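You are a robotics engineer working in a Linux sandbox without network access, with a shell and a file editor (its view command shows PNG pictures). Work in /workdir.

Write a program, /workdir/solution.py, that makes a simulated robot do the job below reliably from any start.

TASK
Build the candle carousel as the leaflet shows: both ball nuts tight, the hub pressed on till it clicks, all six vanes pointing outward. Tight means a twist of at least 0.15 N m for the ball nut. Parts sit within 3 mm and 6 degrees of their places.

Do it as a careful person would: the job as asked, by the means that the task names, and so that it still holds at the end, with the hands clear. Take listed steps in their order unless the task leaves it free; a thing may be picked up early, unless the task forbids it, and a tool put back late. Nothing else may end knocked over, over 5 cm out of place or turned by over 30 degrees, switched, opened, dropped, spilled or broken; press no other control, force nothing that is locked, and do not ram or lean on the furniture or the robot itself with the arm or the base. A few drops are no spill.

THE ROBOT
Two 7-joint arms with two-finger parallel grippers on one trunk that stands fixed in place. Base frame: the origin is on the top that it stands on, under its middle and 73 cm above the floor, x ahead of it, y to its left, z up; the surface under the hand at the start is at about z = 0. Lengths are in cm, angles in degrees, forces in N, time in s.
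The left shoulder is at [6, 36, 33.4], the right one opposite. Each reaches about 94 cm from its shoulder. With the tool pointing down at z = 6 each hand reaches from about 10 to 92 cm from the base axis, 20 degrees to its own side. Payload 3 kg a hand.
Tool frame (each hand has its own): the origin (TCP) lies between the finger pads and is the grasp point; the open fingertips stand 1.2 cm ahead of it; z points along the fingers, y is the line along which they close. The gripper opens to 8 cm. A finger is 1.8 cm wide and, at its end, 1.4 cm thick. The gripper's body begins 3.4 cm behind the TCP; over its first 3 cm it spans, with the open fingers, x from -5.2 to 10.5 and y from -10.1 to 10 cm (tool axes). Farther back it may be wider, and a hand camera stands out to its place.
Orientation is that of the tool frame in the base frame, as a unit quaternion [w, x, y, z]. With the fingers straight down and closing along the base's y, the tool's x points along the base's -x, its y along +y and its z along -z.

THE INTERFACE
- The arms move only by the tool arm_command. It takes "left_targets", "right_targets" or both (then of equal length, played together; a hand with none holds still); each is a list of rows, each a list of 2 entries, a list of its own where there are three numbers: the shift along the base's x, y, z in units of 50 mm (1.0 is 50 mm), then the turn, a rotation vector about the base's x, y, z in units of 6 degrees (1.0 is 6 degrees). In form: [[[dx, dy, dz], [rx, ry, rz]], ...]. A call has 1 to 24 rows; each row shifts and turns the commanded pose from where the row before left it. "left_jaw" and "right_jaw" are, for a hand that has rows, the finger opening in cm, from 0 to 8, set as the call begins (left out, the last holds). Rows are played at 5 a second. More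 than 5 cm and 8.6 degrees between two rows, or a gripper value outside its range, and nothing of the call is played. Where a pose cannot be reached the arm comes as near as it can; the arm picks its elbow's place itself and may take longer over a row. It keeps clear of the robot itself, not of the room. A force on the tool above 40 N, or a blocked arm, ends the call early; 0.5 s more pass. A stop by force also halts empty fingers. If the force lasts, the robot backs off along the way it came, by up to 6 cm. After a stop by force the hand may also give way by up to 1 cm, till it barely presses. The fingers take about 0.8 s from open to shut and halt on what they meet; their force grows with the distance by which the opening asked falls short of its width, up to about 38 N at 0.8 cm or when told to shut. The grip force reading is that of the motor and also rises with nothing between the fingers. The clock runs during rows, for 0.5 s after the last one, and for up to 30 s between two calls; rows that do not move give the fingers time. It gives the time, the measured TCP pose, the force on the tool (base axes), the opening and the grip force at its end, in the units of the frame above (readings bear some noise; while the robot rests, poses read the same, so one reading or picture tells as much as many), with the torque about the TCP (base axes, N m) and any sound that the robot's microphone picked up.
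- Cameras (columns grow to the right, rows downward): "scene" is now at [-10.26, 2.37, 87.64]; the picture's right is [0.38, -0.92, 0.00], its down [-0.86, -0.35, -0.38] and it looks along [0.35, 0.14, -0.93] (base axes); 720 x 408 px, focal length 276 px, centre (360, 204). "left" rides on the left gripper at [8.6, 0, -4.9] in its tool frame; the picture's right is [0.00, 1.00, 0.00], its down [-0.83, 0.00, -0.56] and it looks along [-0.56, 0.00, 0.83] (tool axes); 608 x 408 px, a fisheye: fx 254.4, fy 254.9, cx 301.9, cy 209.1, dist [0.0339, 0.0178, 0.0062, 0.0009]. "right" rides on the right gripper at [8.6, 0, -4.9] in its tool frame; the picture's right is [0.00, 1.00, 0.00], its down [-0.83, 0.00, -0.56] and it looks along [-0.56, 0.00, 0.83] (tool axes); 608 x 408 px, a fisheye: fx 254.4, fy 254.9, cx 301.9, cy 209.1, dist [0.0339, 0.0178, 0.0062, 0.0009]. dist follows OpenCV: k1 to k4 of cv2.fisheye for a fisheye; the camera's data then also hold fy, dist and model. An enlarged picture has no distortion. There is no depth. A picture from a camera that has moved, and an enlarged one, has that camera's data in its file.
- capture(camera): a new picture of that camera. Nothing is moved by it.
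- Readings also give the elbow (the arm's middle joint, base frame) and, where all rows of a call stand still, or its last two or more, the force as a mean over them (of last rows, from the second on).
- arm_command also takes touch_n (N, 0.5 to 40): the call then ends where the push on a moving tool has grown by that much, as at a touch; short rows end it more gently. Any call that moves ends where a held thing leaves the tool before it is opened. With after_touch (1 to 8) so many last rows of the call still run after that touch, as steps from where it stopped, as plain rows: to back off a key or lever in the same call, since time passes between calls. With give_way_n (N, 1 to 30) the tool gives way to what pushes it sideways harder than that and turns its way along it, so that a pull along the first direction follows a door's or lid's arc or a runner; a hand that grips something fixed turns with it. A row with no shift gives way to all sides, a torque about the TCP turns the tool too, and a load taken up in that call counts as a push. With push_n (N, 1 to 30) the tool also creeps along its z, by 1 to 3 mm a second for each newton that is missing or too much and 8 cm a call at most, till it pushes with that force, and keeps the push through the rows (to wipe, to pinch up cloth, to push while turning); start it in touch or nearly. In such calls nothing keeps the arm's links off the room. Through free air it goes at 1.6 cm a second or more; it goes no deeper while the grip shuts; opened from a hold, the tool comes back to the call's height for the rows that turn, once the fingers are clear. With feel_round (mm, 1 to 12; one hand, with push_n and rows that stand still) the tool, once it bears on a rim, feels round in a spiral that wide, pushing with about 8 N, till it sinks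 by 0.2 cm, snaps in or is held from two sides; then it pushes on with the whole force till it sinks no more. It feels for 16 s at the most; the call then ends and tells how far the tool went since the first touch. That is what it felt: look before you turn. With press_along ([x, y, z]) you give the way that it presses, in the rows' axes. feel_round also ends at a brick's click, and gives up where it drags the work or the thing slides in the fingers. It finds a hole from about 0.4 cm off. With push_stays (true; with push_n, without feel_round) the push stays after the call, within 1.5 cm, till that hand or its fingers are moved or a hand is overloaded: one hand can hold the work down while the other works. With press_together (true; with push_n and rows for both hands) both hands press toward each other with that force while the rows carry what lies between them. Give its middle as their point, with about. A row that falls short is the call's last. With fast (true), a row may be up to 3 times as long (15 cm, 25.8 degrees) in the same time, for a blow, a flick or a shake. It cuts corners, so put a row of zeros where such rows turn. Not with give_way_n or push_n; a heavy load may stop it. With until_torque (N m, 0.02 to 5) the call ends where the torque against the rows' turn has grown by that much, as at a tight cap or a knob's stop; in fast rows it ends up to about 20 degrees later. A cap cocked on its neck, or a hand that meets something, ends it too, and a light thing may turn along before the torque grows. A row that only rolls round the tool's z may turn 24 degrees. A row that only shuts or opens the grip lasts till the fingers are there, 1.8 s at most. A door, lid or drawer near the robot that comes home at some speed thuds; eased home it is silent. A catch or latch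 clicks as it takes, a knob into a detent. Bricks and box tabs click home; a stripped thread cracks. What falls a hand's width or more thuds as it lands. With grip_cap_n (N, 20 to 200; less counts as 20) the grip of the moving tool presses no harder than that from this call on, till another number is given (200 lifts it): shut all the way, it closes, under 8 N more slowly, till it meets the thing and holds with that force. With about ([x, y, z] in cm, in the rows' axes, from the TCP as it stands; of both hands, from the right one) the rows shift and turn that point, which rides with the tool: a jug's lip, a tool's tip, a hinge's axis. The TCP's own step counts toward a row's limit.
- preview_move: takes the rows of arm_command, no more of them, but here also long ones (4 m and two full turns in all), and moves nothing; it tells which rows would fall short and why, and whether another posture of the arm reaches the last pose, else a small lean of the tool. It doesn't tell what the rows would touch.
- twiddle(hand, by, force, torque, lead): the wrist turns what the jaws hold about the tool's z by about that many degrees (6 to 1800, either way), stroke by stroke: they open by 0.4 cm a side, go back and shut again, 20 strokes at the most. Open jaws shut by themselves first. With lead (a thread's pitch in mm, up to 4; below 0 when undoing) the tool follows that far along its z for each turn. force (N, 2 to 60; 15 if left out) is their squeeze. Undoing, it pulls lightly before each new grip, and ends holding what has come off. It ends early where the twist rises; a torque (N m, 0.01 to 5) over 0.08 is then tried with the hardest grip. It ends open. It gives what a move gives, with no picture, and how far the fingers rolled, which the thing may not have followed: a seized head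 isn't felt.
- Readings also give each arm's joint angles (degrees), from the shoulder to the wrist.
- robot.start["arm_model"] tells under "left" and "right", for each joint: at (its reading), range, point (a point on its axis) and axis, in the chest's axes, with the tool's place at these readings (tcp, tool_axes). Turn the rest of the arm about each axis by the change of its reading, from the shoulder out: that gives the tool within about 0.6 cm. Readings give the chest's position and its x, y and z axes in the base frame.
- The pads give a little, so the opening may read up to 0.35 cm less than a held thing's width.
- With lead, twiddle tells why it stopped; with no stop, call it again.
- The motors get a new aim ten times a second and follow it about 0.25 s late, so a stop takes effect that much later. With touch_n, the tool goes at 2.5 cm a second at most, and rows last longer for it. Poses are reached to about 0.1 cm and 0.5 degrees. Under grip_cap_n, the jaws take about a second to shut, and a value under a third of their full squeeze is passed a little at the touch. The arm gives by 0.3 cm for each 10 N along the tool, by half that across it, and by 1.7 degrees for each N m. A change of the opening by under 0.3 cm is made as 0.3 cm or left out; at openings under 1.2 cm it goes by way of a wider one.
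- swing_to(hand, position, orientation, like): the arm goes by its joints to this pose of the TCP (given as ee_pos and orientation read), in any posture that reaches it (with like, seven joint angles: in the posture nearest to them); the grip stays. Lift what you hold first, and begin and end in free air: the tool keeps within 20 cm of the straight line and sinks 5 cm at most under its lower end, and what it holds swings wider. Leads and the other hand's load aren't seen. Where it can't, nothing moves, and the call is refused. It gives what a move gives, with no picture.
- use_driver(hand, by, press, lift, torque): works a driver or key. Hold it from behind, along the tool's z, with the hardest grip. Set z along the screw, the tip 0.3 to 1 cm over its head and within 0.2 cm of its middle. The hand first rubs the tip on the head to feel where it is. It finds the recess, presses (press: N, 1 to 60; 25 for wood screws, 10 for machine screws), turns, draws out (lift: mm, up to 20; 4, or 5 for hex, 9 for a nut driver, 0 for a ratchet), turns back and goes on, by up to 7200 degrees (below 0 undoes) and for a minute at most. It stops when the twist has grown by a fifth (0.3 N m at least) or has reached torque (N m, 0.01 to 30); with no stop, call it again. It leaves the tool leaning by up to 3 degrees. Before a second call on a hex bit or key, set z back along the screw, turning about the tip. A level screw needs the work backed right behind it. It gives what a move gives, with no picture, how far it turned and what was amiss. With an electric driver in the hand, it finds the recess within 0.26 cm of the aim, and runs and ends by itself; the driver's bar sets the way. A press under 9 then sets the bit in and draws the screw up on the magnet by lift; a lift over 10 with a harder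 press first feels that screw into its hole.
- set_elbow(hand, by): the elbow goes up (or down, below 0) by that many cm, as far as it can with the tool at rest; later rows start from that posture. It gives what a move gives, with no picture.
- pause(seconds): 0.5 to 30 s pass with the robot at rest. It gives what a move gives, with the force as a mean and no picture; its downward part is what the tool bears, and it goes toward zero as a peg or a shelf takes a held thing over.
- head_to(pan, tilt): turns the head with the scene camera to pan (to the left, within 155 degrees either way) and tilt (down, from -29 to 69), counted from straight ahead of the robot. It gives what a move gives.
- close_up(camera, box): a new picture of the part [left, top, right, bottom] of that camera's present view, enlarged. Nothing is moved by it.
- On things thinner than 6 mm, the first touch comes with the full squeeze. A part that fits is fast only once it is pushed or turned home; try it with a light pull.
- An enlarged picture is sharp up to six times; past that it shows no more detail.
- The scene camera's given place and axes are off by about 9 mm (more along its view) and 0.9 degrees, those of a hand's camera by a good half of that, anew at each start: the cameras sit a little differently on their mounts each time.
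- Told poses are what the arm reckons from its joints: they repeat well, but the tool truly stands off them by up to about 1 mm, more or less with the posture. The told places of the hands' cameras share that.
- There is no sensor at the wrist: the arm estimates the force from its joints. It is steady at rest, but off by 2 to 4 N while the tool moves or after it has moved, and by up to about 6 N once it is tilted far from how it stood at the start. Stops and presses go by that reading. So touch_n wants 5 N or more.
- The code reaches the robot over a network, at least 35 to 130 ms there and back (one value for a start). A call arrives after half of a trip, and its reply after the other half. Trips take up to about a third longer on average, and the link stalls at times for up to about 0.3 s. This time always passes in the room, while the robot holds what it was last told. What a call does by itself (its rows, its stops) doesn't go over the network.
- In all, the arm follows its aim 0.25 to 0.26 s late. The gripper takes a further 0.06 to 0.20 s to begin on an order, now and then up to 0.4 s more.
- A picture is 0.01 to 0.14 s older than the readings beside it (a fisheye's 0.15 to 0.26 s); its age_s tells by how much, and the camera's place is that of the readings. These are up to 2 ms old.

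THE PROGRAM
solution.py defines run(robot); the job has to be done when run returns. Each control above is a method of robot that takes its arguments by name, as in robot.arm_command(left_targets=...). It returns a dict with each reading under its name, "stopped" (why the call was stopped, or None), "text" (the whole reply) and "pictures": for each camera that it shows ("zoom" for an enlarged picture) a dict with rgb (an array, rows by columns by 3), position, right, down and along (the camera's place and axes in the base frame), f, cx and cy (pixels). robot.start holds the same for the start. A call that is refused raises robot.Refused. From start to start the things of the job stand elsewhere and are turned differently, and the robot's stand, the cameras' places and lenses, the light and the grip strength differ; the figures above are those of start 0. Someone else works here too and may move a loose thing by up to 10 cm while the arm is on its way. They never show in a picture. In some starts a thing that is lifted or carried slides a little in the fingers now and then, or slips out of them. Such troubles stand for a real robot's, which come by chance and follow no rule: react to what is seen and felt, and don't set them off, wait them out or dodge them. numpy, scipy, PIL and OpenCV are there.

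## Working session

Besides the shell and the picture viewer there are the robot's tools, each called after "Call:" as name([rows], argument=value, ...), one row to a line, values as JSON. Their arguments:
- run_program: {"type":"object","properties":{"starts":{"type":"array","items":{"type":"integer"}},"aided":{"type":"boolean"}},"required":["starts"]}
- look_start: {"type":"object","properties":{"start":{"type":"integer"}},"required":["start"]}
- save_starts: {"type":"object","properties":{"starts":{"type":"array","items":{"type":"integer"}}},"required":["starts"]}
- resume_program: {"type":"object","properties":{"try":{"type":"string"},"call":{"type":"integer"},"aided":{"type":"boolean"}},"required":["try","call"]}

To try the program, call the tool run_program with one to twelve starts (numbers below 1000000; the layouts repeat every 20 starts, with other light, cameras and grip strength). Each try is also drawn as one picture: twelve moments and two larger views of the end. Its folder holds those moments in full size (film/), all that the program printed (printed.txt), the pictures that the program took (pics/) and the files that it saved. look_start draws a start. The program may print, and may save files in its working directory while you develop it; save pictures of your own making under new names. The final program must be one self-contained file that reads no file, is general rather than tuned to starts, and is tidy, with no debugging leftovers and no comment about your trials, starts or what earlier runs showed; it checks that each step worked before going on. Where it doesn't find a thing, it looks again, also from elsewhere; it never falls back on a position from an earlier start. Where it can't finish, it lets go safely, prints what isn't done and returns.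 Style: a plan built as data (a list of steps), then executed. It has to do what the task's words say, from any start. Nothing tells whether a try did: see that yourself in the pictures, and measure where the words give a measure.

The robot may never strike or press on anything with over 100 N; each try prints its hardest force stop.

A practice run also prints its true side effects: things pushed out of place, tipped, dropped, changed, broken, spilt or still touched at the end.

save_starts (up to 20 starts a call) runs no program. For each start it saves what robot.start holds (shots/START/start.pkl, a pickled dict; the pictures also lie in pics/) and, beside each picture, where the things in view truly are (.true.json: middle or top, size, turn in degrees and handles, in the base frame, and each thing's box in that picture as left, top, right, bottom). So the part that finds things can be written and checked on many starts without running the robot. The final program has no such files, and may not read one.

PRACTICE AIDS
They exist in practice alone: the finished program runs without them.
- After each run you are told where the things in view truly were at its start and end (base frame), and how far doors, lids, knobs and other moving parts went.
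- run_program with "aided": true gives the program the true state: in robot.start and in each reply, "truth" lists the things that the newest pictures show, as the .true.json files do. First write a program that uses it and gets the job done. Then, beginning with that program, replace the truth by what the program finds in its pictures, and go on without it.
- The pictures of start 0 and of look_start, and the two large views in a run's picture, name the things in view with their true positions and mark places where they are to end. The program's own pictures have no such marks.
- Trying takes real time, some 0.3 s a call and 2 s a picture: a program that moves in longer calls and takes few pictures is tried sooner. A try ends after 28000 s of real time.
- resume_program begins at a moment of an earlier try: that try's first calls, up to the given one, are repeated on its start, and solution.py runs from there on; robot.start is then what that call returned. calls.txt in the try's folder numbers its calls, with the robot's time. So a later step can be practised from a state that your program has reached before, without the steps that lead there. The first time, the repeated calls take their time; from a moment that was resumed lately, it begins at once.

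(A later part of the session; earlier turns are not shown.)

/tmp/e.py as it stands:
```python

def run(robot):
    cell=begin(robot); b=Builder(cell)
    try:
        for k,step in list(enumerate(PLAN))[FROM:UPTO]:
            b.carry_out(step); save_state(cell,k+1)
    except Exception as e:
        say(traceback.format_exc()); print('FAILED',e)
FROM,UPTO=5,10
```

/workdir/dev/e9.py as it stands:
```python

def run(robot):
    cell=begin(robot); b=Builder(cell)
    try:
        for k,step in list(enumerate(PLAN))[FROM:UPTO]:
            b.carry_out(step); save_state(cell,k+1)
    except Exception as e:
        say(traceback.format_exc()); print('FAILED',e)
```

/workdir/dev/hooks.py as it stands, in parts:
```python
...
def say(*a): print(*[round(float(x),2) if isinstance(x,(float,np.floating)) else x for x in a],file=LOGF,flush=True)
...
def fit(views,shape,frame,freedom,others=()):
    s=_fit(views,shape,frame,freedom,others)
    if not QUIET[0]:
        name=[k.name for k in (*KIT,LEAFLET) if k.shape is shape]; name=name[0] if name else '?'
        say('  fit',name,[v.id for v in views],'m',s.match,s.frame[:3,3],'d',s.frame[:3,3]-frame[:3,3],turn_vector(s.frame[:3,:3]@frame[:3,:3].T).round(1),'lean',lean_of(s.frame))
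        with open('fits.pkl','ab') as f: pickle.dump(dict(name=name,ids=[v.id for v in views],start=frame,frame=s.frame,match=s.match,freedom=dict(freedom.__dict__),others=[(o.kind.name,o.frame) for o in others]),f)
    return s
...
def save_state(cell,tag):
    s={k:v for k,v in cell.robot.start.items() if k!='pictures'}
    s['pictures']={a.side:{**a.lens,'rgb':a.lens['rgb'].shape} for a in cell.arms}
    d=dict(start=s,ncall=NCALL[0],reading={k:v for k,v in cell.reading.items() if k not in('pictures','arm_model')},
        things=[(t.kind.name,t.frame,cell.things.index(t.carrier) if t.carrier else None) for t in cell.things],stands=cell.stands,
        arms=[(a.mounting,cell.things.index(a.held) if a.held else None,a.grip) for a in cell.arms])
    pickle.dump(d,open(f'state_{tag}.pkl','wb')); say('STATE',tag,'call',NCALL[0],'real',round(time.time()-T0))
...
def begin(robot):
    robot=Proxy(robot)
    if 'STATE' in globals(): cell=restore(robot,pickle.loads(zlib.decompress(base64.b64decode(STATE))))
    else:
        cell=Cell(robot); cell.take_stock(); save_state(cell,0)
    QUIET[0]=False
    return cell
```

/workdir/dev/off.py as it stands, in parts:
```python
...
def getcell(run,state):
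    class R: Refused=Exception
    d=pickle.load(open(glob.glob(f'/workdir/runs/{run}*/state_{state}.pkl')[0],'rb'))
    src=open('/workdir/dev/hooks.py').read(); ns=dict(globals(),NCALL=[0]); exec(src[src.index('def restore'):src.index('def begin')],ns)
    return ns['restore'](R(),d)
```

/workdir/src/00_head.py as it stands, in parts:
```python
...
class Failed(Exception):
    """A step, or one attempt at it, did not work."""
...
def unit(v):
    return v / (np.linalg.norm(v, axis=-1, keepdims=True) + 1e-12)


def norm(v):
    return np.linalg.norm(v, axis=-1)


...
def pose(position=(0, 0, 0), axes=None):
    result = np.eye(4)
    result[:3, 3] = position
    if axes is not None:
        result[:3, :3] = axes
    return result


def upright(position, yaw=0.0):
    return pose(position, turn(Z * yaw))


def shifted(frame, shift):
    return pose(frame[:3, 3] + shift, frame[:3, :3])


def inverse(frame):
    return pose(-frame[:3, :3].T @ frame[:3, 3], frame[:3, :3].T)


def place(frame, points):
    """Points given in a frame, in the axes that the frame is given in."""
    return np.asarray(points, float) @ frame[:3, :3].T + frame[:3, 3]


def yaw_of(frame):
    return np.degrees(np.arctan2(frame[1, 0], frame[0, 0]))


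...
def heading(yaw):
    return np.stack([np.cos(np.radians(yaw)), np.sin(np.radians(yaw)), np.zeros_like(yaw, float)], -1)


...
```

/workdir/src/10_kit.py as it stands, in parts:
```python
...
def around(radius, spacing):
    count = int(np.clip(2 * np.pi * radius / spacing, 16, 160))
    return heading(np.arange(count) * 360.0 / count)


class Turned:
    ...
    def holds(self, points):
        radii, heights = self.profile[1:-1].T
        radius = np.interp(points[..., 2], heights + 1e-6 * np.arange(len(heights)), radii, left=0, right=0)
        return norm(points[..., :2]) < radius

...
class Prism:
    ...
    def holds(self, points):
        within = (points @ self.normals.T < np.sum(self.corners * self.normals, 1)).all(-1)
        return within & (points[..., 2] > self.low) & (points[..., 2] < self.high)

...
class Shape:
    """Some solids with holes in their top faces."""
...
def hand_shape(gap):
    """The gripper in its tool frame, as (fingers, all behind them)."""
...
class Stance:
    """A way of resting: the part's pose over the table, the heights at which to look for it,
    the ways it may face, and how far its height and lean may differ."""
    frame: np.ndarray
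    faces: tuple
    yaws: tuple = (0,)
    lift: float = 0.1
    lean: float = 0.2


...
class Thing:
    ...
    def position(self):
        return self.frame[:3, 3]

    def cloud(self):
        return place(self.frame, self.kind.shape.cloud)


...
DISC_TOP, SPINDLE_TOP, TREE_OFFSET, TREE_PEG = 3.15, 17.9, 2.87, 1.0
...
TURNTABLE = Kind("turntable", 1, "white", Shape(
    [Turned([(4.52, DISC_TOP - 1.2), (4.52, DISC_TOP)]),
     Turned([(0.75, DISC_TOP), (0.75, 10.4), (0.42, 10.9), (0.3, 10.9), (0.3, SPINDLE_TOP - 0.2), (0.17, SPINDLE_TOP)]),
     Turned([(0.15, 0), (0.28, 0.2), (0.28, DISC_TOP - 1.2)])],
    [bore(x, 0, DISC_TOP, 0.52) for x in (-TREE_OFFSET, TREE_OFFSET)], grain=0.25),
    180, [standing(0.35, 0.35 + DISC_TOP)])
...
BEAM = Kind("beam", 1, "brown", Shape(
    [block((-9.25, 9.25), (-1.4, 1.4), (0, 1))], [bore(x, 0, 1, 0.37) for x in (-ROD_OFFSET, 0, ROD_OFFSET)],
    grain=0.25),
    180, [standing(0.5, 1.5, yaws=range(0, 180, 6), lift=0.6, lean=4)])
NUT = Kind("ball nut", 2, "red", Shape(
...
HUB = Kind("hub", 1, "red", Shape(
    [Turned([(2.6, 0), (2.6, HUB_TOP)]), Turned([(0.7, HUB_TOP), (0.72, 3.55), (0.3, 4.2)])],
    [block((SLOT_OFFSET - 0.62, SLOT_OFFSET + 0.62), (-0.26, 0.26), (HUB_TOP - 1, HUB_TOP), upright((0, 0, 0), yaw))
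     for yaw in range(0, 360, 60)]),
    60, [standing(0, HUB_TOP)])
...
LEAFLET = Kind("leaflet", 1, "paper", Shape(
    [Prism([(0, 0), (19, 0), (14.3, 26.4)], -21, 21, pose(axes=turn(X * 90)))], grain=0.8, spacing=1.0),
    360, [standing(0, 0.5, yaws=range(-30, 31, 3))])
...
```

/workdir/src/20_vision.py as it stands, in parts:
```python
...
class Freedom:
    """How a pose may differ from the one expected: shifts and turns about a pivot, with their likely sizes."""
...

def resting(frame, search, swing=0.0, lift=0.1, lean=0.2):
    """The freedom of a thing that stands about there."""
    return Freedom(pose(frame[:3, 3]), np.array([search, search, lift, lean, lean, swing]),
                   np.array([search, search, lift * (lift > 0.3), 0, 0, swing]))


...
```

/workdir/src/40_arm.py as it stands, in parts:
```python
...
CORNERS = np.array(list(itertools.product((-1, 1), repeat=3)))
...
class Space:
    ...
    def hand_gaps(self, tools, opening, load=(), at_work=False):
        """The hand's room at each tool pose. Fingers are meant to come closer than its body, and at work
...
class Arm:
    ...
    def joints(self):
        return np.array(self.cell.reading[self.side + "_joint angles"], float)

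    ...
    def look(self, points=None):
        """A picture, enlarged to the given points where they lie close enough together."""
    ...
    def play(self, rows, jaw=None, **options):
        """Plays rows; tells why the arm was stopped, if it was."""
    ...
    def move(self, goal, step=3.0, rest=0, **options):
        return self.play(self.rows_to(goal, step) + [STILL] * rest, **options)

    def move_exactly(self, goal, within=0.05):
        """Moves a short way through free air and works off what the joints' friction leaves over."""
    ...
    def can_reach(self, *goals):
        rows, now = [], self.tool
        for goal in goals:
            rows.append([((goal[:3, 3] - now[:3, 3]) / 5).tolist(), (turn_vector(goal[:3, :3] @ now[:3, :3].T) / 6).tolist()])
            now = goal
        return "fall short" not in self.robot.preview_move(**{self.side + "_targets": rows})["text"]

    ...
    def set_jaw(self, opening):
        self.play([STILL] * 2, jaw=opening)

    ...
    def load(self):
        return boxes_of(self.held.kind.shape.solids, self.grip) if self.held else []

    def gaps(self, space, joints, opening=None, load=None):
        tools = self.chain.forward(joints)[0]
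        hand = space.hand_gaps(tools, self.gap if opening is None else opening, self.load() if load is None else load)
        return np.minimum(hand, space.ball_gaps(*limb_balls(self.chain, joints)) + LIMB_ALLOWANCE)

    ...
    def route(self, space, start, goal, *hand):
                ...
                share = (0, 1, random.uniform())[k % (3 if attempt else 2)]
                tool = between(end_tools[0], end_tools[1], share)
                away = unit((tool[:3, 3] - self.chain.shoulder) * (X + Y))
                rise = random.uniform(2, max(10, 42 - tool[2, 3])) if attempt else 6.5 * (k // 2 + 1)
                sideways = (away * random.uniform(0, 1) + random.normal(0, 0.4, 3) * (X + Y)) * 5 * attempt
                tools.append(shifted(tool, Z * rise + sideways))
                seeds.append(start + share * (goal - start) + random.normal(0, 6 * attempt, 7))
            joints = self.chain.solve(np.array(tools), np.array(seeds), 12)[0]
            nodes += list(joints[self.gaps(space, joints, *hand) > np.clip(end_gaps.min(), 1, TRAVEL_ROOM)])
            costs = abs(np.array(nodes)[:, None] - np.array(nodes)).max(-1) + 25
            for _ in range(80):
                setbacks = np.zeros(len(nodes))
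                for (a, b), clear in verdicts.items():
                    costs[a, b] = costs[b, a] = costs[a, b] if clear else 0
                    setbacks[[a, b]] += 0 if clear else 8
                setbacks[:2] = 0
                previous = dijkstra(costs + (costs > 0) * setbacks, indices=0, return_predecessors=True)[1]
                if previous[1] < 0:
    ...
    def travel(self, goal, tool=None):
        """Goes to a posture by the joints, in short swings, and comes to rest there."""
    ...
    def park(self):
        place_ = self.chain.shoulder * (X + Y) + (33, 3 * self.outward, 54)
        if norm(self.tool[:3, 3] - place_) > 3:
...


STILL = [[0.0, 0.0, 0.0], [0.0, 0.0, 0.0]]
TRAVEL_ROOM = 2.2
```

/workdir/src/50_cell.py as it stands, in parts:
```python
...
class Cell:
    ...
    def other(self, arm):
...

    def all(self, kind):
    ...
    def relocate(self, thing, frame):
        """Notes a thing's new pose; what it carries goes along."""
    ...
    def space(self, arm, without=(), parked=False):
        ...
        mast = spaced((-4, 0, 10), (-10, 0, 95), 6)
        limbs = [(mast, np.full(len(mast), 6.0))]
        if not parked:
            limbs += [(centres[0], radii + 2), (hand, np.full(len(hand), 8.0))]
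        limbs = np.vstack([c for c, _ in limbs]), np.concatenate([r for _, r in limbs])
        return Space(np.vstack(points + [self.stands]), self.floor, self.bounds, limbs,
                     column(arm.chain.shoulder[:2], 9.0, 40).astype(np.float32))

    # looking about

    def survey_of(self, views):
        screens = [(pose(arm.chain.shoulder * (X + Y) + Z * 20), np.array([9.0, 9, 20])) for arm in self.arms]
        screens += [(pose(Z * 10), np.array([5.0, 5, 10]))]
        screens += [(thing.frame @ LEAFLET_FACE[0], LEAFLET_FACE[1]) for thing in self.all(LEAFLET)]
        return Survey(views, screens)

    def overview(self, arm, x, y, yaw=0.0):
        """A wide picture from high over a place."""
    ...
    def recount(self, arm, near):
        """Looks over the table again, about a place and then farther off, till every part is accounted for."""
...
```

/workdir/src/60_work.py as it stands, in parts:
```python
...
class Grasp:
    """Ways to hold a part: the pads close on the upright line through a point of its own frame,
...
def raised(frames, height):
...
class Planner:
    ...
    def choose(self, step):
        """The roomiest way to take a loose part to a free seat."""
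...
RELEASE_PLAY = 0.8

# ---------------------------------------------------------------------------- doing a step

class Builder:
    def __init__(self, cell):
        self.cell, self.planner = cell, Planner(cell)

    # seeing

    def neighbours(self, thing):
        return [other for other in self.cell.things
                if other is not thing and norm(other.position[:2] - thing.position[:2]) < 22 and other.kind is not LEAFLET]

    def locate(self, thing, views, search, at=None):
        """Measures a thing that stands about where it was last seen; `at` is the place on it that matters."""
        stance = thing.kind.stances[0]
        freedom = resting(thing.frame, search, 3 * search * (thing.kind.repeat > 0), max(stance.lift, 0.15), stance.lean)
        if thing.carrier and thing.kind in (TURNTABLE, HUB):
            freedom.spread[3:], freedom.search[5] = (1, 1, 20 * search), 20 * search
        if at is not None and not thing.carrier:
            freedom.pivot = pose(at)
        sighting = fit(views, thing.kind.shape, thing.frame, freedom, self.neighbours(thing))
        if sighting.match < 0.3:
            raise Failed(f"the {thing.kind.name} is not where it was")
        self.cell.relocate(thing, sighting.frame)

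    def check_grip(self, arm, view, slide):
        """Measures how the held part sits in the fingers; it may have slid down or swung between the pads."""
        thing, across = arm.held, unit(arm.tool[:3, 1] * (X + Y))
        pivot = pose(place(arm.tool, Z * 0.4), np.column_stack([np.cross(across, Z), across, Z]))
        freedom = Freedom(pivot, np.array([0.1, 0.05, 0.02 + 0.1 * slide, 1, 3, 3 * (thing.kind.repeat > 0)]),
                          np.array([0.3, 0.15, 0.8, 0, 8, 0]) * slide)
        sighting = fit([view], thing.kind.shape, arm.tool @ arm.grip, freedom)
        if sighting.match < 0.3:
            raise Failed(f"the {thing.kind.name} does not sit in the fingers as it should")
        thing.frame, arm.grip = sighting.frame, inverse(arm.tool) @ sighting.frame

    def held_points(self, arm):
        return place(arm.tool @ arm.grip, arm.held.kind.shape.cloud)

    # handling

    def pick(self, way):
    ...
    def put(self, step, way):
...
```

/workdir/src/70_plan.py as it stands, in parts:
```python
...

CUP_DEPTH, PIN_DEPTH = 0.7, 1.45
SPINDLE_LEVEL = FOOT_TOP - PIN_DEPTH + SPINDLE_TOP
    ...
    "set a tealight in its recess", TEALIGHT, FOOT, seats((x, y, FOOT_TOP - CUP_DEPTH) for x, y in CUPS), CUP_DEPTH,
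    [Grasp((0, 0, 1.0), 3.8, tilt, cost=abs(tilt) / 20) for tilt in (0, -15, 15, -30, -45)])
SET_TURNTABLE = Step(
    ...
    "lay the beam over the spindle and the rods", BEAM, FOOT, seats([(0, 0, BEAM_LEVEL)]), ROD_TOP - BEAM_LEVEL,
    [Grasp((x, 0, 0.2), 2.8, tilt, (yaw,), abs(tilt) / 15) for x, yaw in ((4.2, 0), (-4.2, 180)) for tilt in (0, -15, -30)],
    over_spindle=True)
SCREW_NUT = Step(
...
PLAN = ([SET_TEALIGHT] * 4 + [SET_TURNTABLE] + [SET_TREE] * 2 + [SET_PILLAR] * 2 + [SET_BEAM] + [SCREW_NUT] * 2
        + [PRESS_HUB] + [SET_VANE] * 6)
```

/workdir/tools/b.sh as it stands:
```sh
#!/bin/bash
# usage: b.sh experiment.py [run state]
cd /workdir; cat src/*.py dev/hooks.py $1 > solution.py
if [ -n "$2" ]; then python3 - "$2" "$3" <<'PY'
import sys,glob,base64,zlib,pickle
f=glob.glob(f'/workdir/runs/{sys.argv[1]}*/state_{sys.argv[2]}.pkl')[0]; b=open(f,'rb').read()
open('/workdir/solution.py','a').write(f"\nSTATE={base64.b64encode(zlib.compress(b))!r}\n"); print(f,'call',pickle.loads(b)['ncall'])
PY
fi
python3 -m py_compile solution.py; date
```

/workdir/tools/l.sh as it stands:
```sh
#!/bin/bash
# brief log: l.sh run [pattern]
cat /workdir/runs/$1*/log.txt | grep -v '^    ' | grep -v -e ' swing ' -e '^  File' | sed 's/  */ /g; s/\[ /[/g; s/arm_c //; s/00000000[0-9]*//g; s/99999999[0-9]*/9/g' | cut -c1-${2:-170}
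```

View /tmp/a.png

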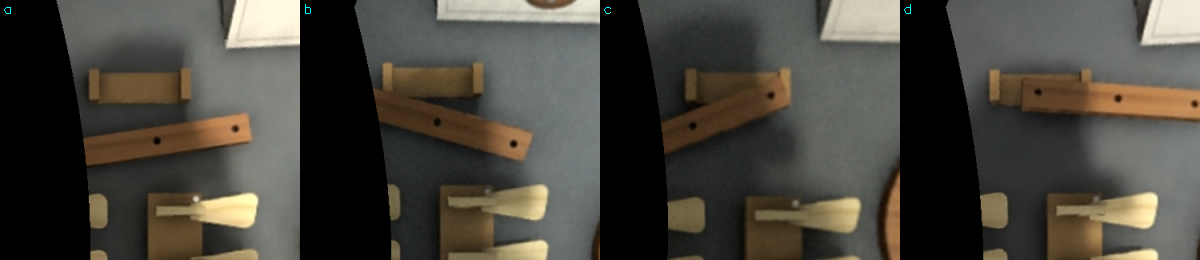

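```bash
cd /workdir; python3 - <<'E'
s=open('src/20_vision.py').read()
s=s.replace('''def resting(frame, search, swing=0.0, lift=0.1, lean=0.2):
    """The freedom of a thing that stands about there."""
    return Freedom(pose(frame[:3, 3]), np.array([search, search, lift, lean, lean, swing]),
''','''def resting(frame, search, swing=0.0, lift=0.1, lean=0.2):
    """The freedom of a thing that stands about there. The lean may be given about its x and y apart."""
    return Freedom(upright(frame[:3, 3], yaw_of(frame)), np.r_[search, search, lift, lean * np.ones(2), swing],
''')
open('src/20_vision.py','w').write(s)
s=open('src/10_kit.py').read()
s=s.replace("lift=0.6, lean=4)","lift=0.6, lean=(0.5, 4))").replace("    lean: float = 0.2\n","    lean: tuple = (0.2, 0.2)\n")
open('src/10_kit.py','w').write(s)
s=open('src/60_work.py').read()
s=s.replace("freedom.pivot = pose(at)","freedom.pivot[:3, 3] = at")
open('src/60_work.py','w').write(s)
s=open('src/40_arm.py').read()
s=s.replace('''            nodes += list(joints[self.gaps(space, joints, *hand) > np.clip(end_gaps.min(), 1, TRAVEL_ROOM)])
''','''            joints = np.clip(joints, self.chain.low + 6, self.chain.high - 6)
            nodes += list(joints[self.gaps(space, joints, *hand) > np.clip(end_gaps.min(), 1, TRAVEL_ROOM)])
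''')
open('src/40_arm.py','w').write(s)
s=open('src/70_plan.py').read()
s=s.replace('''    [Grasp((x, 0, 0.2), 2.8, tilt, (yaw,), abs(tilt) / 15) for x, yaw in ((4.2, 0), (-4.2, 180)) for tilt in (0, -15, -30)],
''','''    [Grasp((side * x, 0, 0.25), 2.8, tilt, (yaw + 90 - 90 * side,), cost + abs(tilt) / 15)
     for x, yaw, cost in ((4.2, 0, 0), (3.4, 0, 0.2), (5.0, 0, 0.2), (6.6, 180, 0.5), (8.0, 180, 0.8))
     for side in (1, -1) for tilt in (0, -20)],
''')
open('src/70_plan.py','w').write(s)
E
cat > /tmp/t.py <<'E'
exec(open('/workdir/dev/off.py').read())
cell=getcell('015_start3',5); p=Planner(cell)
b=cell.all(BEAM)[0]; b.frame=upright(b.position,yaw_of(b.frame))
ty=lambda T: round(np.degrees(np.arctan2(-T[0,1],T[1,1])))
for step in PLAN[5:]:
    t=time.time(); w=p.choose(step)
    print(w.thing.kind.name,w.thing.position,w.arm.side,'tilt',w.grasp.tilt,w.grasp.point[0],w.yaw,'yaws',ty(w.pick.tool),ty(w.put.tool),'cost',np.array([w.cost,w.pick.cost,w.put.cost]),w.pick.joints.round(),w.put.joints.round(),round(time.time()-t,1),len(p.shunned))
    c=cell.all(step.carrier)[0]; w.thing.frame=c.frame@w.seat; w.thing.carrier=c
    cell.reading[w.arm.side+'_joint angles']=w.put.joints
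E
python3 /tmp/t.py | sed 's/  */ /g'; (cat dev/e9.py; echo "FROM,UPTO=5,9") > /tmp/e.py; tools/b.sh /tmp/e.py 015_start3 5
```

```text
tree [ 39. -28.15 0.37] right tilt -55 0 285 yaws -75 -21 cost [2.71 0.99 0.98] [-12. 12. 4. 151. 57. 62. 18.] [ 33. 33. 7. 117. 46. 70. 29.] 2.5 0
tree [ 38.99 -22.59 0.34] right tilt -55 0 300 yaws -60 159 cost [3.45 1.65 1.21] [ -3. 15. 4. 145. 52. 65. 19.] [ 81. 25. -3. 132. -66. 60. -27.] 1.8 0
pillar [ 33.61 -10.78 0.03] right tilt 0 0 150 yaws 150 144 cost [0.99 0. 0.9 ] [ 44. -6. -1. 161. -0. 26. -107.] [ 54. -18. -0. 148. 0. 50. -90.] 1.8 0
pillar [ 28.93 -15.84 -0. ] left tilt 0 0 345 yaws -15 54 cost [1.53 0. 0.96] [ 66. 19. -0. 124. -0. 37. 51.] [ 41. -31. 0. 159. 0. 52. 95.] 1.5 0
beam [42.09 30.38 0.02] left tilt 0 4.2 0 yaws 98 -96 cost [1.04 0.54 0.03] [ 2. 11. 0. 162. -0. 7. 101.] [ 54. -10. 0. 149. 0. 41. -42.] 1.6 0
ball nut [ 29.04 -22.89 -0.06] left tilt 0.0 0 285 yaws -75 -96 cost [0.14 0. 0.01] [ 69. 38. 0. 108. 0. 34. -6.] [ 57. -2. 0. 145. 0. 37. -39.] 0.7 0
ball nut [ 33.35 -29.68 -0.09] left tilt 0.0 0 255 yaws -105 -96 cost [0.3 0. 0.04] [ 67. 50. 0. 86. -0. 45. -38.] [ 41. -20. -0. 164. -0. 36. -55.] 0.8 0
hub [ 48.69 -26.82 -0.01] left tilt 0 0 0 yaws 5 54 cost [0.29 0. 0. ] [56. 58. 0. 68. -0. 54. 61.] [ 49. -15. 2. 154. 0. 42. 104.] 0.6 0
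vane [34.9 29.78 0.44] right tilt 0 1.6 180 yaws 90 114 cost [0.58 0. 0. ] [ 66. 47. -0. 88. -0. 45. -24.] [ 55. -6. 0. 141. -0. 45. -59.] 1.3 0
vane [29.7 29.78 0.43] right tilt 0 1.6 180 yaws 90 -6 cost [0.32 0.03 0. ] [ 70. 44. 0. 94. 0. 42. -20.] [ 62. -6. 0. 140. -0. 45. 68.] 0.8 0
vane [29.73 43.76 0.4 ] left tilt 0 1.6 180 yaws 90 -126 cost [1.76 0.96 0. ] [ 36. 20. -65. 160. -120. -21. -176.] [ 45. -19. 1. 154. -0. 45. -80.] 2.3 0
vane [34.91 43.75 0.41] left tilt 0 1.6 180 yaws 90 -66 cost [2.57 1.28 0.79] [-36. 20. 32. 144. 151. -21. -69.] [ 48. -24. 1. 158. 0. 46. -17.] 2.1 0
vane [24.49 29.78 0.42] left tilt 0 1.6 180 yaws 90 174 cost [2.9 1.6 0.79] [ 51. 9. -38. 162. -152. -12. -104.] [ 47. -14. 1. 149. -0. 45. -139.] 15.7 0
vane [24.5 43.76 0.4 ] left tilt 0 1.6 0 yaws -90 -126 cost [4.52 3.23 0.79] [ 10. 9. -39. 163. -152. -12. 34.] [ 54. -16. 1. 151. -0. 45. -71.] 1.3 0
/workdir/runs/015_start3/state_5.pkl call 186
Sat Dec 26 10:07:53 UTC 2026
```

```bash
cd /workdir; (cat dev/e9.py; echo "FROM,UPTO=5,10") > /tmp/e.py; tools/b.sh /tmp/e.py 015_start3 5
```

```text
/workdir/runs/015_start3/state_5.pkl call 186
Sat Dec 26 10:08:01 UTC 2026
```

Call:
resume_program(try="015_start3", call=186)

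```text
start 3: the program ran to its end; ended at 351 s after 52 calls; force stops 0; side effects: carousel tree is still touched; picture: runs/016_start3/film.png
truly, at the start (base frame, cm): carousel foot middle [31.6, 5.5, 7.4], turned -97.0 degrees; tall tealight middle [21.9, -10.1, 1.0], turned -84.0 degrees; tall tealight middle [15.1, -13.7, 1.0], turned -111.0 degrees; tall tealight middle [17.4, -22.4, 1.0], turned -119.0 degrees; tall tealight middle [22.1, -30.4, 1.0], turned -79.0 degrees; turntable with spindle middle [42.5, -13.0, 9.3], turned -90.0 degrees; turned tree middle [39.0, -22.7, 3.5], turned -90.0 degrees; turned pillar middle [33.6, -10.8, 5.3], turned -100.0 degrees; turned tree middle [39.0, -28.3, 3.5], turned -90.0 degrees; turned pillar middle [28.9, -15.9, 5.3], turned -77.0 degrees; cross beam middle [42.0, 30.3, 0.5], turned -82.0 degrees; wooden vane middle [24.5, 39.9, 1.9], turned -90.0 degrees; wooden vane middle [29.7, 39.9, 1.9], turned -90.0 degrees; wooden vane middle [34.9, 39.9, 1.9], turned -90.0 degrees; wooden vane middle [24.5, 25.9, 1.9], turned -90.0 degrees; wooden vane middle [29.7, 25.9, 1.9], turned -90.0 degrees
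truly, at the end (base frame, cm): carousel foot middle [31.6, 5.3, 7.4], turned -96.0 degrees; tall tealight middle [38.2, 9.0, 2.2], turned -75.0 degrees; tall tealight middle [37.4, 0.4, 2.2], turned 32.0 degrees; tall tealight middle [25.0, 1.6, 2.2], turned -140.0 degrees; tall tealight middle [22.1, -30.4, 1.0], turned -79.0 degrees; turntable with spindle middle [31.6, 5.3, 9.5], turned -97.0 degrees; turned tree middle [28.7, 6.0, 6.7], turned 123.0 degrees; turned pillar middle [33.6, -10.8, 5.3], turned -100.0 degrees; turned tree middle [34.5, 4.9, 5.7], turned -37.0 degrees; turned pillar middle [28.9, -15.9, 5.3], turned -77.0 degrees; cross beam middle [42.0, 30.3, 0.5], turned -82.0 degrees; wooden vane middle [24.5, 39.9, 1.9], turned -90.0 degrees; wooden vane middle [29.7, 39.9, 1.9], turned -90.0 degrees; wooden vane middle [34.9, 39.9, 1.9], turned -90.0 degrees; wooden vane middle [24.5, 25.9, 1.9], turned -90.0 degrees; wooden vane middle [29.7, 25.9, 1.9], turned -90.0 degrees
FAILED the tree did not go in
```

```bash
cd /workdir; tools/l.sh 016_start3 190; python3 tools/ov.py 016_start3 4 400
```

```text
WAY tree [39. -28.15 0.37] right tilt -55 yaws -75 -21 cost 2.71 0.99 0.98 [-12. 12. 4. 151. 57. 62. 18.] [33. 33. 7. 117. 46. 70. 29.] cpu 2.64
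 #187 r 2 {'right_jaw': 3.9} t 279.4 [31.44 5.2 21.52] F [-2.1 0.4 -0.5] g 3.85 
 fit tree [0] m 0.58 [38.98 -28.24 0.38] d [-0.01 -0.1 0.01] [0. 0. 0.] lean 0.01
 #194 r 1 t 288.9 [39.08 -28.57 9.51] F [-1.8 1.4 0.9] g 3.85 
 #195 r 15 {'touch_n': 8} t 292.5 [39.09 -28.38 3.27] F [-1. -0.8 2.9] g 3.85 
 fit tree [1, 0] m 0.65 [38.99 -28.24 0.47] d [0.01 -0. 0.09] [-0.1 -0.1 0. ] lean 0.15
 #197 r 3 t 293.9 [39.03 -28.5 3.09] F [-1.1 -1.4 2.9] g 3.85 
 #198 r 2 {'right_jaw': 0.0} t 295.4 [39.03 -28.51 3.08] F [-0.9 -1.4 2.8] g 2.37 
 #199 r 8 t 297.6 [39.01 -28.48 9.45] F [0.2 -0.5 0.2] g 2.37 
 fit tree [2] m 0.59 [38.93 -28.24 6.85] d [-0.01 -0.02 0.01] [-0. -0. 0.] lean 0.27
 fit tree [3] m 0.63 [34.4 5.17 5.94] d [-0.02 0.03 0.05] [0.4 0.1 0. ] lean 0.97
 fit turntable [3] m 0.88 [31.56 5.32 0.57] d [-0.05 -0.13 -0.08] [-0.3 -0.1 -3.5] lean 0.38
 #205 r 4 t 305.0 [34.6 4.67 6.78] F [-0.5 -1. 1.9] g 2.37 
 fit tree [4] m 0.65 [34.37 4.77 4.21] d [0.01 -0.01 -0.02] [-0.1 -0.1 0. ] lean 0.57
 fit turntable [4, 3] m 0.89 [31.58 5.34 0.54] d [0.02 0.02 -0.02] [0.1 -0.1 2.6] lean 0.47
 #207 r 3 t 306.6 [34.64 4.91 6.55] F [0.6 -1.6 1.1] g 2.37 
 #208 r 3 t 307.8 [34.66 4.89 6.53] F [-0.2 -0.9 1.9] g 2.37 
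 #209 r 8 {'touch_n': 7} t 310.1 [34.67 4.87 5.74] F [-0.3 -1. 2.9] g 2.37 
 #210 r 8 {'touch_n': 10} t 312.3 [34.72 4.89 5.28] F [-1.9 -1.4 8.1] g 2.37 
 #211 r 2 {'right_jaw': 3.3} t 313.9 [34.72 4.89 5.29] F [-2.2 -0.6 2.9] g 3.28 
 #212 r 7 t 315.9 [34.71 4.86 11.46] F [-1.5 -0.7 0.9] g 3.28 
 fit tree [5] m 0.56 [34.48 4.99 2.61] d [-0. 0.01 -0.1 ] [0. 0.1 0. ] lean 0.36
STATE 6 call 213 real 293
WAY tree [38.99 -22.59 0.34] right tilt -55 yaws -60 158 cost 3.52 1.65 1.28 [-3. 15. 4. 145. 52. 65. 19.] [81. 25. -3. 131. -65. 61. -27.] cpu 2.42
 #214 r 2 {'right_jaw': 3.9} t 319.8 [34.7 4.86 11.46] F [-1.4 -0.6 0.8] g 3.86 
 fit tree [6] m 0.6 [38.99 -22.64 0.34] d [-0. -0.05 0. ] [0. 0. 0.] lean 0.03
 #220 r 1 t 324.9 [39.11 -22.82 9.35] F [-0.8 0.2 1.9] g 3.86 
 #221 r 15 {'touch_n': 8} t 328.6 [39.09 -22.8 3.24] F [-0.1 -0.3 2.7] g 3.86 
 fit tree [7, 6] m 0.66 [38.98 -22.65 0.44] d [-0.01 -0.01 0.1 ] [-0. -0.1 -0. ] lean 0.13
 #223 r 3 t 330.2 [39.11 -22.91 3.16] F [0.6 -0.6 1.4] g 3.86 
 #224 r 3 t 331.4 [39.11 -22.91 3.16] F [0.6 -0.5 1.2] g 3.86 
 #225 r 3 t 332.6 [39.12 -22.87 3.08] F [-0.8 0.5 0.3] g 3.86 
 #226 r 2 {'right_jaw': 0.0} t 334.0 [39.12 -22.87 3.08] F [-0.9 0.3 0.4] g 2.37 
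 #227 r 8 t 336.2 [39.07 -22.9 9.45] F [-1.9 -1.9 0. ] g 2.37 
 fit tree [8] m 0.65 [38.96 -22.68 6.86] d [0.02 -0.01 0.05] [0.1 -0.4 0. ] lean 0.5
 fit tree [9] m 0.61 [28.8 5.67 5.87] d [0.09 -0. 0.09] [-0. -1.5 -0. ] lean 1.76
 fit turntable [9] m 0.91 [31.63 5.35 0.54] d [0.05 0.01 -0.01] [0. 0.8 -0.9] lean 0.39
 #234 r 4 t 346.3 [28.51 5.87 6.68] F [0.3 -0.2 -1.2] g 2.37 
 fit tree [10] m 0.64 [28.68 5.78 4.13] d [-0.08 0.01 -0.05] [0.2 1.4 0. ] lean 1.47
 fit turntable [10, 9] m 0.87 [31.6 5.35 0.5 ] d [-0.03 0. -0.04] [-0. -0. -4.1] lean 0.37
 #236 r 3 t 347.9 [28.65 6.04 6.49] F [-1.3 0.6 -1. ] g 2.37 
 #237 r 3 t 349.1 [28.57 6.04 6.48] F [0. 1.1 -0.4] g 2.37 
 #238 r 8 {'touch_n': 7} t 350.8 [28.55 6.06 6.29] F [-0.9 2.4 0.9] g 2.37 in row 5 (right hand): the force on the tool changed by as much as was a 
Traceback (most recent call last):
<run_path>.Failed: the tree did not go in
```

View /tmp/a.png

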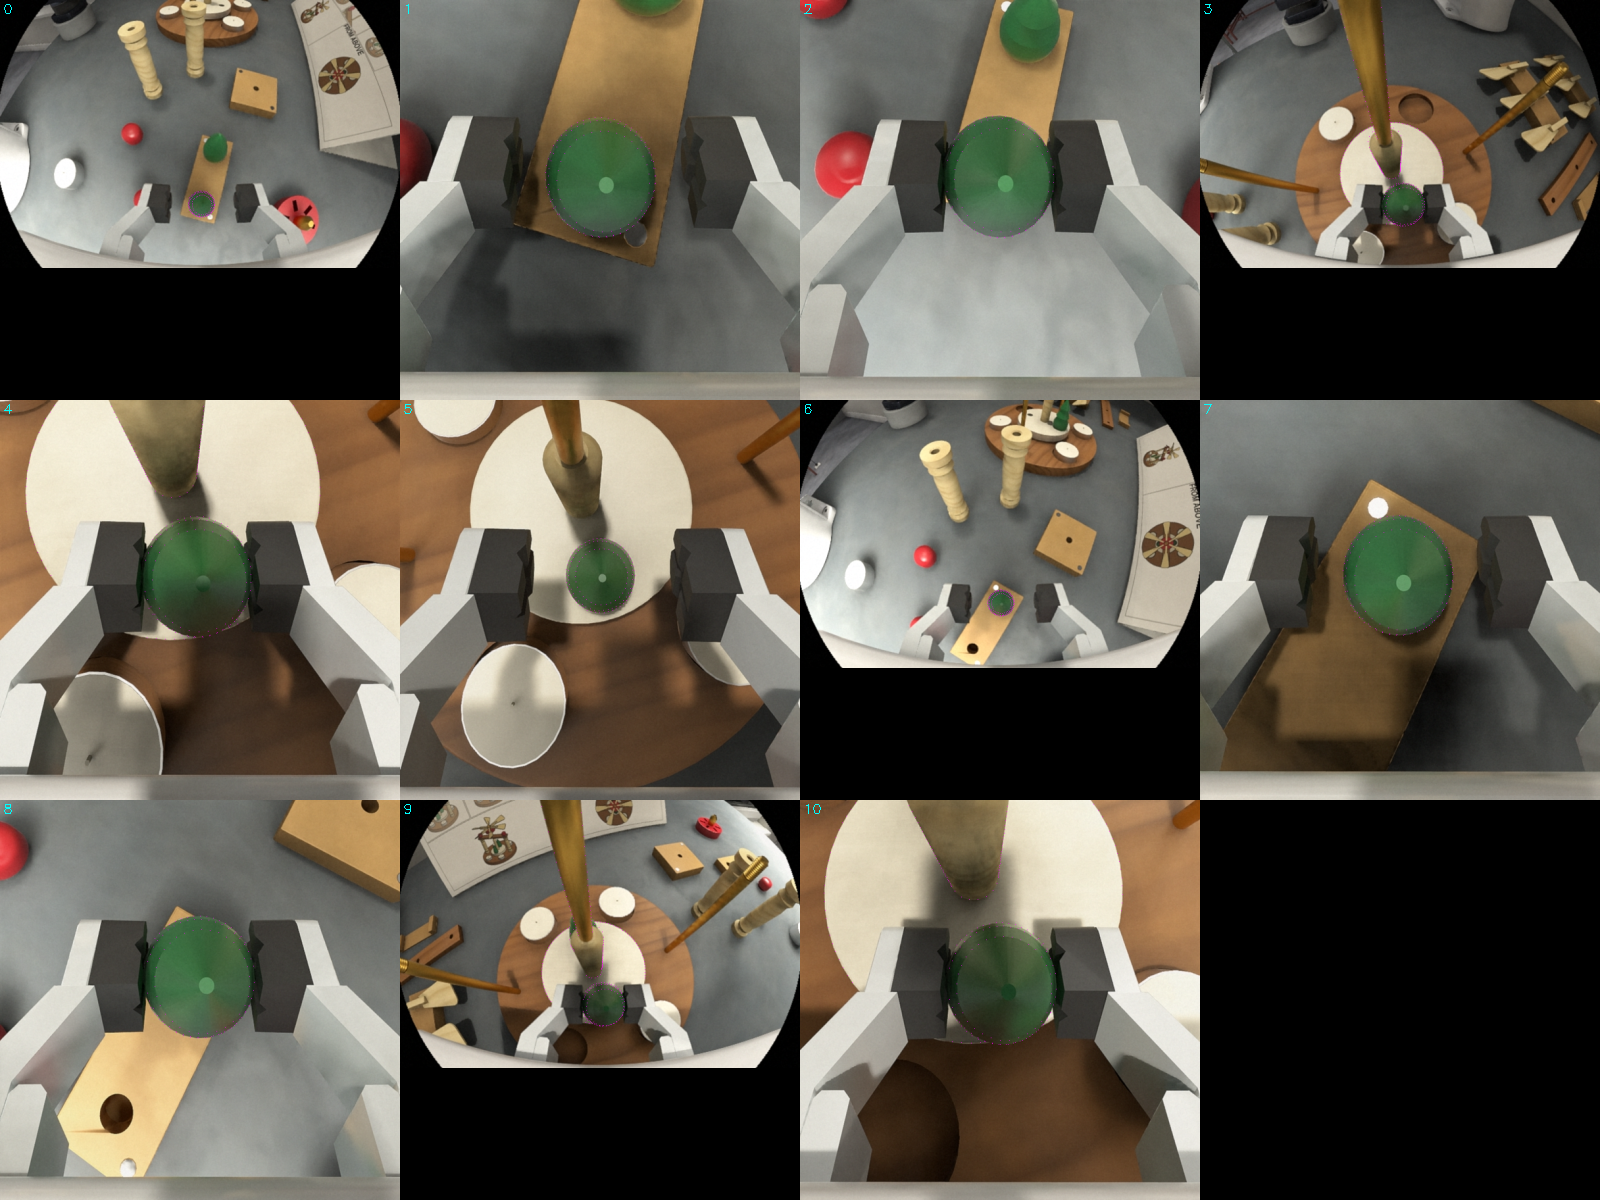

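```bash
cd /workdir; cat > solution.py <<'E'
def run(robot):
    S=[[0,0,0],[0,0,0]]
    r=robot.arm_command(right_targets=[S]*3,push_n=8,feel_round=4,press_along=[0,0,-1])
    print(r['t'],r['right_ee_pos'],r['right_wrist_force'],r['stopped'],[l for l in r['text'].split('\n') if not l.startswith(('left','right','t:','chest','head'))])
E
```

```text
(no output)
```

Call:
resume_program(try="016_start3", call=238)

```text
start 3: the program ran to its end; ended at 360 s after 1 calls; force stops 0; side effects: carousel tree is still touched; picture: runs/017_start3/film.png
truly, at the start (base frame, cm): carousel foot middle [31.6, 5.5, 7.4], turned -97.0 degrees; tall tealight middle [21.9, -10.1, 1.0], turned -84.0 degrees; tall tealight middle [15.1, -13.7, 1.0], turned -111.0 degrees; tall tealight middle [17.4, -22.4, 1.0], turned -119.0 degrees; tall tealight middle [22.1, -30.4, 1.0], turned -79.0 degrees; turntable with spindle middle [42.5, -13.0, 9.3], turned -90.0 degrees; turned tree middle [39.0, -22.7, 3.5], turned -90.0 degrees; turned pillar middle [33.6, -10.8, 5.3], turned -100.0 degrees; turned tree middle [39.0, -28.3, 3.5], turned -90.0 degrees; turned pillar middle [28.9, -15.9, 5.3], turned -77.0 degrees; cross beam middle [42.0, 30.3, 0.5], turned -82.0 degrees; wooden vane middle [24.5, 39.9, 1.9], turned -90.0 degrees; wooden vane middle [29.7, 39.9, 1.9], turned -90.0 degrees; wooden vane middle [34.9, 39.9, 1.9], turned -90.0 degrees; wooden vane middle [24.5, 25.9, 1.9], turned -90.0 degrees; wooden vane middle [29.7, 25.9, 1.9], turned -90.0 degrees
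truly, at the end (base frame, cm): carousel foot middle [31.6, 5.3, 7.4], turned -96.0 degrees; tall tealight middle [38.2, 9.0, 2.2], turned -75.0 degrees; tall tealight middle [37.4, 0.4, 2.2], turned 32.0 degrees; tall tealight middle [25.0, 1.6, 2.2], turned -140.0 degrees; tall tealight middle [22.1, -30.4, 1.0], turned -79.0 degrees; turntable with spindle middle [31.0, 5.5, 9.6], turned -101.0 degrees; turned tree middle [28.4, 6.0, 5.6], turned 119.0 degrees; turned pillar middle [33.6, -10.8, 5.3], turned -100.0 degrees; turned pillar middle [28.9, -15.9, 5.3], turned -77.0 degrees; cross beam middle [42.0, 30.3, 0.5], turned -82.0 degrees; wooden vane middle [24.5, 39.9, 1.9], turned -90.0 degrees; wooden vane middle [29.7, 39.9, 1.9], turned -90.0 degrees; wooden vane middle [34.9, 39.9, 1.9], turned -90.0 degrees; wooden vane middle [24.5, 25.9, 1.9], turned -90.0 degrees; wooden vane middle [29.7, 25.9, 1.9], turned -90.0 degrees; wooden vane middle [34.9, 25.9, 1.9], turned -90.0 degrees
359.9 [28.32, 6.1, 5.14] [-0.7, 0.4, 2.2] stopped in row 3 (right hand): it sank and bears again, or is held from two sides; the commanded pose is now the measured one ['the right tool went since the first touch: [-0.3, 0.05, -1.12]', 'stopped in row 3 (right hand): it sank and bears again, or is held from two sides; the commanded pose is now the measured one']
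```

```bash
cd /workdir; python3 - <<'E'
s=open('src/60_work.py').read()
i=s.index('# ---------------------------------------------------------------------------- doing a step')
open('src/60_work.py','w').write(s[:i].rstrip()+'\n')
open('src/65_build.py','w').write('''

# ---------------------------------------------------------------------------- doing a step

class Job:
    """One part on its way from the table to its seat."""

    def __init__(self, cell, step, way):
        self.cell, self.step, self.way = cell, step, way
        self.arm, self.thing, self.carrier = way.arm, way.thing, cell.all(step.carrier)[0]
        self.name = step.kind.name

    def seat(self, height=0.0):
        """The part's pose at that height over its seat."""
        frame = self.carrier.frame @ self.way.seat
        return shifted(frame, frame[:3, 2] * height)

    def mouth(self, height=0.0):
        return self.seat(self.step.entry + height)

    def on_spindle(self, height=0.0):
        return pose(place(self.cell.all(TURNTABLE)[0].frame, Z * (SPINDLE_TOP + height)), self.seat()[:3, :3])

    def tool_for(self, frame):
        return frame @ inverse(self.arm.grip)

    def held_frame(self):
        return self.arm.tool @ self.arm.grip

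    # seeing

    def check_grip(self, view):
        """Measures how the held part sits in the fingers; it may have slid down or swung between the pads."""
        arm, kind, across = self.arm, self.step.kind, unit(self.arm.tool[:3, 1] * (X + Y))
        pivot = pose(place(arm.tool, Z * 0.4), np.column_stack([np.cross(across, Z), across, Z]))
        spin = kind.repeat > 0
        firm, slid = (fit([view], kind.shape, self.held_frame(), Freedom(pivot, np.array(spread), np.array(search)))
                      for spread, search in (((0.1, 0.1, 0.02, 0.3, 0.3, spin), (0.1, 0.1, 0, 0, 0, 0)),
                                             ((0.3, 0.1, 0.5, 0.5, 6, spin), (0.4, 0, 1.0, 0, 10, 0))))
        sighting = slid if slid.match > firm.match + 0.06 else firm
        if sighting.match < 0.3:
            raise Failed(f"the {self.name} does not sit in the fingers as it should")
        self.thing.frame, arm.grip = sighting.frame, inverse(arm.tool) @ sighting.frame

    def look_at_held(self, *more):
        view = self.arm.look(np.vstack([place(self.held_frame(), self.step.kind.shape.cloud), *more]))
        self.check_grip(view)
        return view

    def peek(self, point):
        """Moves aside, no farther than needed, so that the camera sees a point past the held part."""
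        arm = self.arm
        tools = [shifted(arm.tool, heading(yaw) * far) for far in (0, 1.5, 2.5, 3.5) for yaw in np.arange(0, 360, 45.0)]
        gaps = self.cell.space(arm).hand_gaps(np.array(tools), arm.gap, arm.load())
        ring, fingers = point + around(0.7, 1) * 0.7 + Z * 0.05, Shape(hand_shape(arm.gap)[0], grain=9, spacing=9)
        shown = []
        for tool, gap in zip(tools, gaps):
            rays = ring + np.linspace(0.01, 1, 60)[:, None, None] * (place(tool, arm.mount[:3, 3]) - ring)
            screens = [(self.step.kind.shape, tool @ arm.grip), (fingers, tool)]
            screens += [(other.kind.shape, other.frame) for other in self.cell.near(self.thing) if other.carrier]
            hidden = np.any([shape.holds(place(inverse(frame), rays)) for shape, frame in screens], (0, 1))
            shown.append(1 - hidden.mean() - 0.08 * norm(tool[:3, 3] - arm.tool[:3, 3]) - (gap < min(gaps[0], 1.2) - 0.1))
        best = tools[int(np.argmax(shown))]
        if best is not tools[0] and arm.can_reach(best):
            arm.move(best, 1.0, rest=2)
        return arm.look()

    # handling

    def pick(self):
        arm, thing, way = self.arm, self.thing, self.way
        self.cell.other(arm).park()
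        arm.set_jaw(way.grasp.opening)
        arm.travel(way.pick.joints, way.pick.above)
        first = arm.look()
        self.cell.locate(thing, [first], 1.0)
        goal = thing.frame @ way.hold
        if not arm.can_reach(raised(goal, way.rise), goal):
            raise Failed(f"the arm does not get down to the {self.name}")
        arm.move(raised(goal, way.rise))
        if arm.move(raised(goal, 0.2), 0.5, rest=2, touch_n=8):
            raise Failed(f"the hand met something on its way to the {self.name}")
        self.cell.locate(thing, [arm.look(thing.cloud()), first], 0.3)
        arm.move_exactly(thing.frame @ way.hold, 0.09)
        arm.set_jaw(0)
        if abs(arm.gap - way.grasp.width + 0.1) > 0.35:
            raise Failed(f"the fingers missed the {self.name}")
        arm.held, arm.grip = thing, inverse(arm.tool) @ thing.frame
        arm.grip = shifted(arm.grip, -Y * place(arm.grip, way.grasp.point)[1])
        if arm.move(raised(arm.tool, way.rise), 1.0, rest=1):
            raise Failed(f"the {self.name} did not come up")
        self.look_at_held()

    def line_up(self, target, mouth):
        """Brings the held part to just over a mouth, measuring both it and the thing that has the mouth."""
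        first = self.peek(mouth()[:3, 3])
        self.check_grip(first)
        self.cell.locate_built(target, first)
        self.arm.move(self.tool_for(mouth(1.5)), 1.0)
        self.arm.move(self.tool_for(mouth(0.5)), 0.5, rest=2)
        second = self.look_at_held(mouth()[:3, 3] + CORNERS * (3, 3, 0))
        self.cell.locate(target, [second, first], 0.3)
        self.arm.move_exactly(self.tool_for(mouth(0.25)))

    def lower(self, frame, step, force):
        """Lowers the held part toward a pose till it bears; tells how far it is still above it."""
        self.arm.move(self.tool_for(frame), step, touch_n=force)
        self.thing.frame = self.held_frame()
        return self.thing.position[2] - frame[2, 3]

    def enter(self, target, mouth):
        """Starts the held part into a mouth: by sight, and where that fails by feel."""
        for attempt in range(4):
            self.line_up(target, mouth)
            if self.lower(mouth(-0.55), 0.1, 7) < 0.25:
                return
            if attempt:
                self.arm.play([STILL] * 3, push_n=8, feel_round=3, press_along=[0, 0, -1])
                miss = self.held_frame()[:3, 3] - mouth()[:3, 3]
                if miss[2] < -0.5:
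                    return self.cell.relocate(target, shifted(target.frame, miss * (X + Y)))
            self.arm.move(raised(self.arm.tool, 2.0), 1.0, rest=1)
        raise Failed(f"the {self.name} did not go in")

    def put(self):
        arm, way = self.arm, self.way
        arm.travel(way.put.joints, way.put.above)
        if self.step.over_spindle:
            self.cell.locate_built(self.carrier, arm.look())
            self.enter(self.cell.all(TURNTABLE)[0], self.on_spindle)
            self.lower(self.mouth(1.5), 0.3, 10)
        getattr(self, self.step.finish)()
        arm.set_jaw(way.grasp.width + RELEASE_PLAY)
        arm.held, self.thing.carrier = None, self.carrier
        arm.move(raised(arm.tool, way.rise), 1.5, rest=2)
        self.cell.locate(self.thing, [arm.look(self.thing.cloud())], 0.3)

    def rest(self):
        self.enter(self.carrier, self.mouth)
        for force in (10, 14, 18):
            if self.thing.position[2] > self.seat(1.5)[2, 3]:
                self.lower(self.seat(0.6), 0.25, force)
            short = self.lower(self.seat(-0.12), 0.1, force)
            if short < 0.35:
                return
        raise Failed(f"the {self.name} stopped {short:.1f} cm short of its seat")


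def carry_out(cell, planner, step):
    for attempt in range(4):
        way = planner.choose(step)
        job = Job(cell, step, way)
        try:
            job.pick()
        except Failed as failure:
            print(f"{failure}; looking again")
            if way.arm.held:
                raise
            way.arm.set_jaw(way.grasp.opening)
            planner.shunned.append((way.arm, way.pick.joints))
            cell.things.remove(way.thing)
            cell.recount(way.arm, way.thing.position)
            continue
        return job.put()
    raise Failed(f"no {step.kind.name} could be picked up")
''')
s=open('src/50_cell.py').read()
s=s.replace('''    # looking about
''','''    # measuring

    def near(self, thing):
        return [other for other in self.things if other is not thing and other.kind is not LEAFLET
                and norm(other.position[:2] - thing.position[:2]) < 22]

    def locate(self, thing, views, search):
        """Measures a thing that is about where it was last seen. The turntable and the hub may have spun,
        and the turntable rocks on its pin."""
        stance = thing.kind.stances[0]
        freedom = resting(thing.frame, search, 3 * search * (thing.kind.repeat > 0), max(stance.lift, 0.15), stance.lean)
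        if thing.carrier and thing.kind in (TURNTABLE, HUB):
            swing, rock = 25 * (search > 0.5), 4 * (search > 0.5 and thing.kind is TURNTABLE)
            freedom = Freedom(thing.frame, np.array([0.15, 0.15, 0.1, 0.5 + rock, 0.5 + rock, 2 + swing]),
                              np.array([0.3 * (not rock), 0.3 * (not rock), 0, rock, rock, swing]))
        sighting = fit(views, thing.kind.shape, thing.frame, freedom, self.near(thing))
        if sighting.match < 0.3:
            raise Failed(f"the {thing.kind.name} is not where it was")
        self.relocate(thing, sighting.frame)

    def locate_built(self, thing, view):
        """Measures the foot, then in turn what rides on it, up to the given thing."""
        if thing.carrier:
            self.locate_built(thing.carrier, view)
        self.locate(thing, [view], 1.0)

    # looking about
''')
open('src/50_cell.py','w').write(s)
s=open('src/70_plan.py').read()
s=s.replace("CUP_DEPTH, PIN_DEPTH = 0.7, 1.45","CUP_DEPTH, PIN_DEPTH = 0.8, 1.45").replace("Grasp((0, 0, 1.0), 3.8","Grasp((0, 0, 1.05), 3.8")
open('src/70_plan.py','w').write(s)
open('dev/e9.py','w').write('''
def run(robot):
    cell=begin(robot); p=Planner(cell)
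    try:
        for k,step in list(enumerate(PLAN))[FROM:UPTO]:
            carry_out(cell,p,step); save_state(cell,k+1)
    except Exception as e:
        say(traceback.format_exc()); print('FAILED',e)
''')
E
cat > tools/r.sh <<'E'
#!/bin/bash
# r.sh from upto [run state]
(cat /workdir/dev/e9.py; echo "FROM,UPTO=$1,$2") > /tmp/e.py; /workdir/tools/b.sh /tmp/e.py $3 $4
E
chmod +x tools/r.sh; tools/r.sh 6 10 016_start3 6
```

```text
/workdir/runs/016_start3/state_6.pkl call 213
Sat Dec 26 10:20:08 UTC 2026
```

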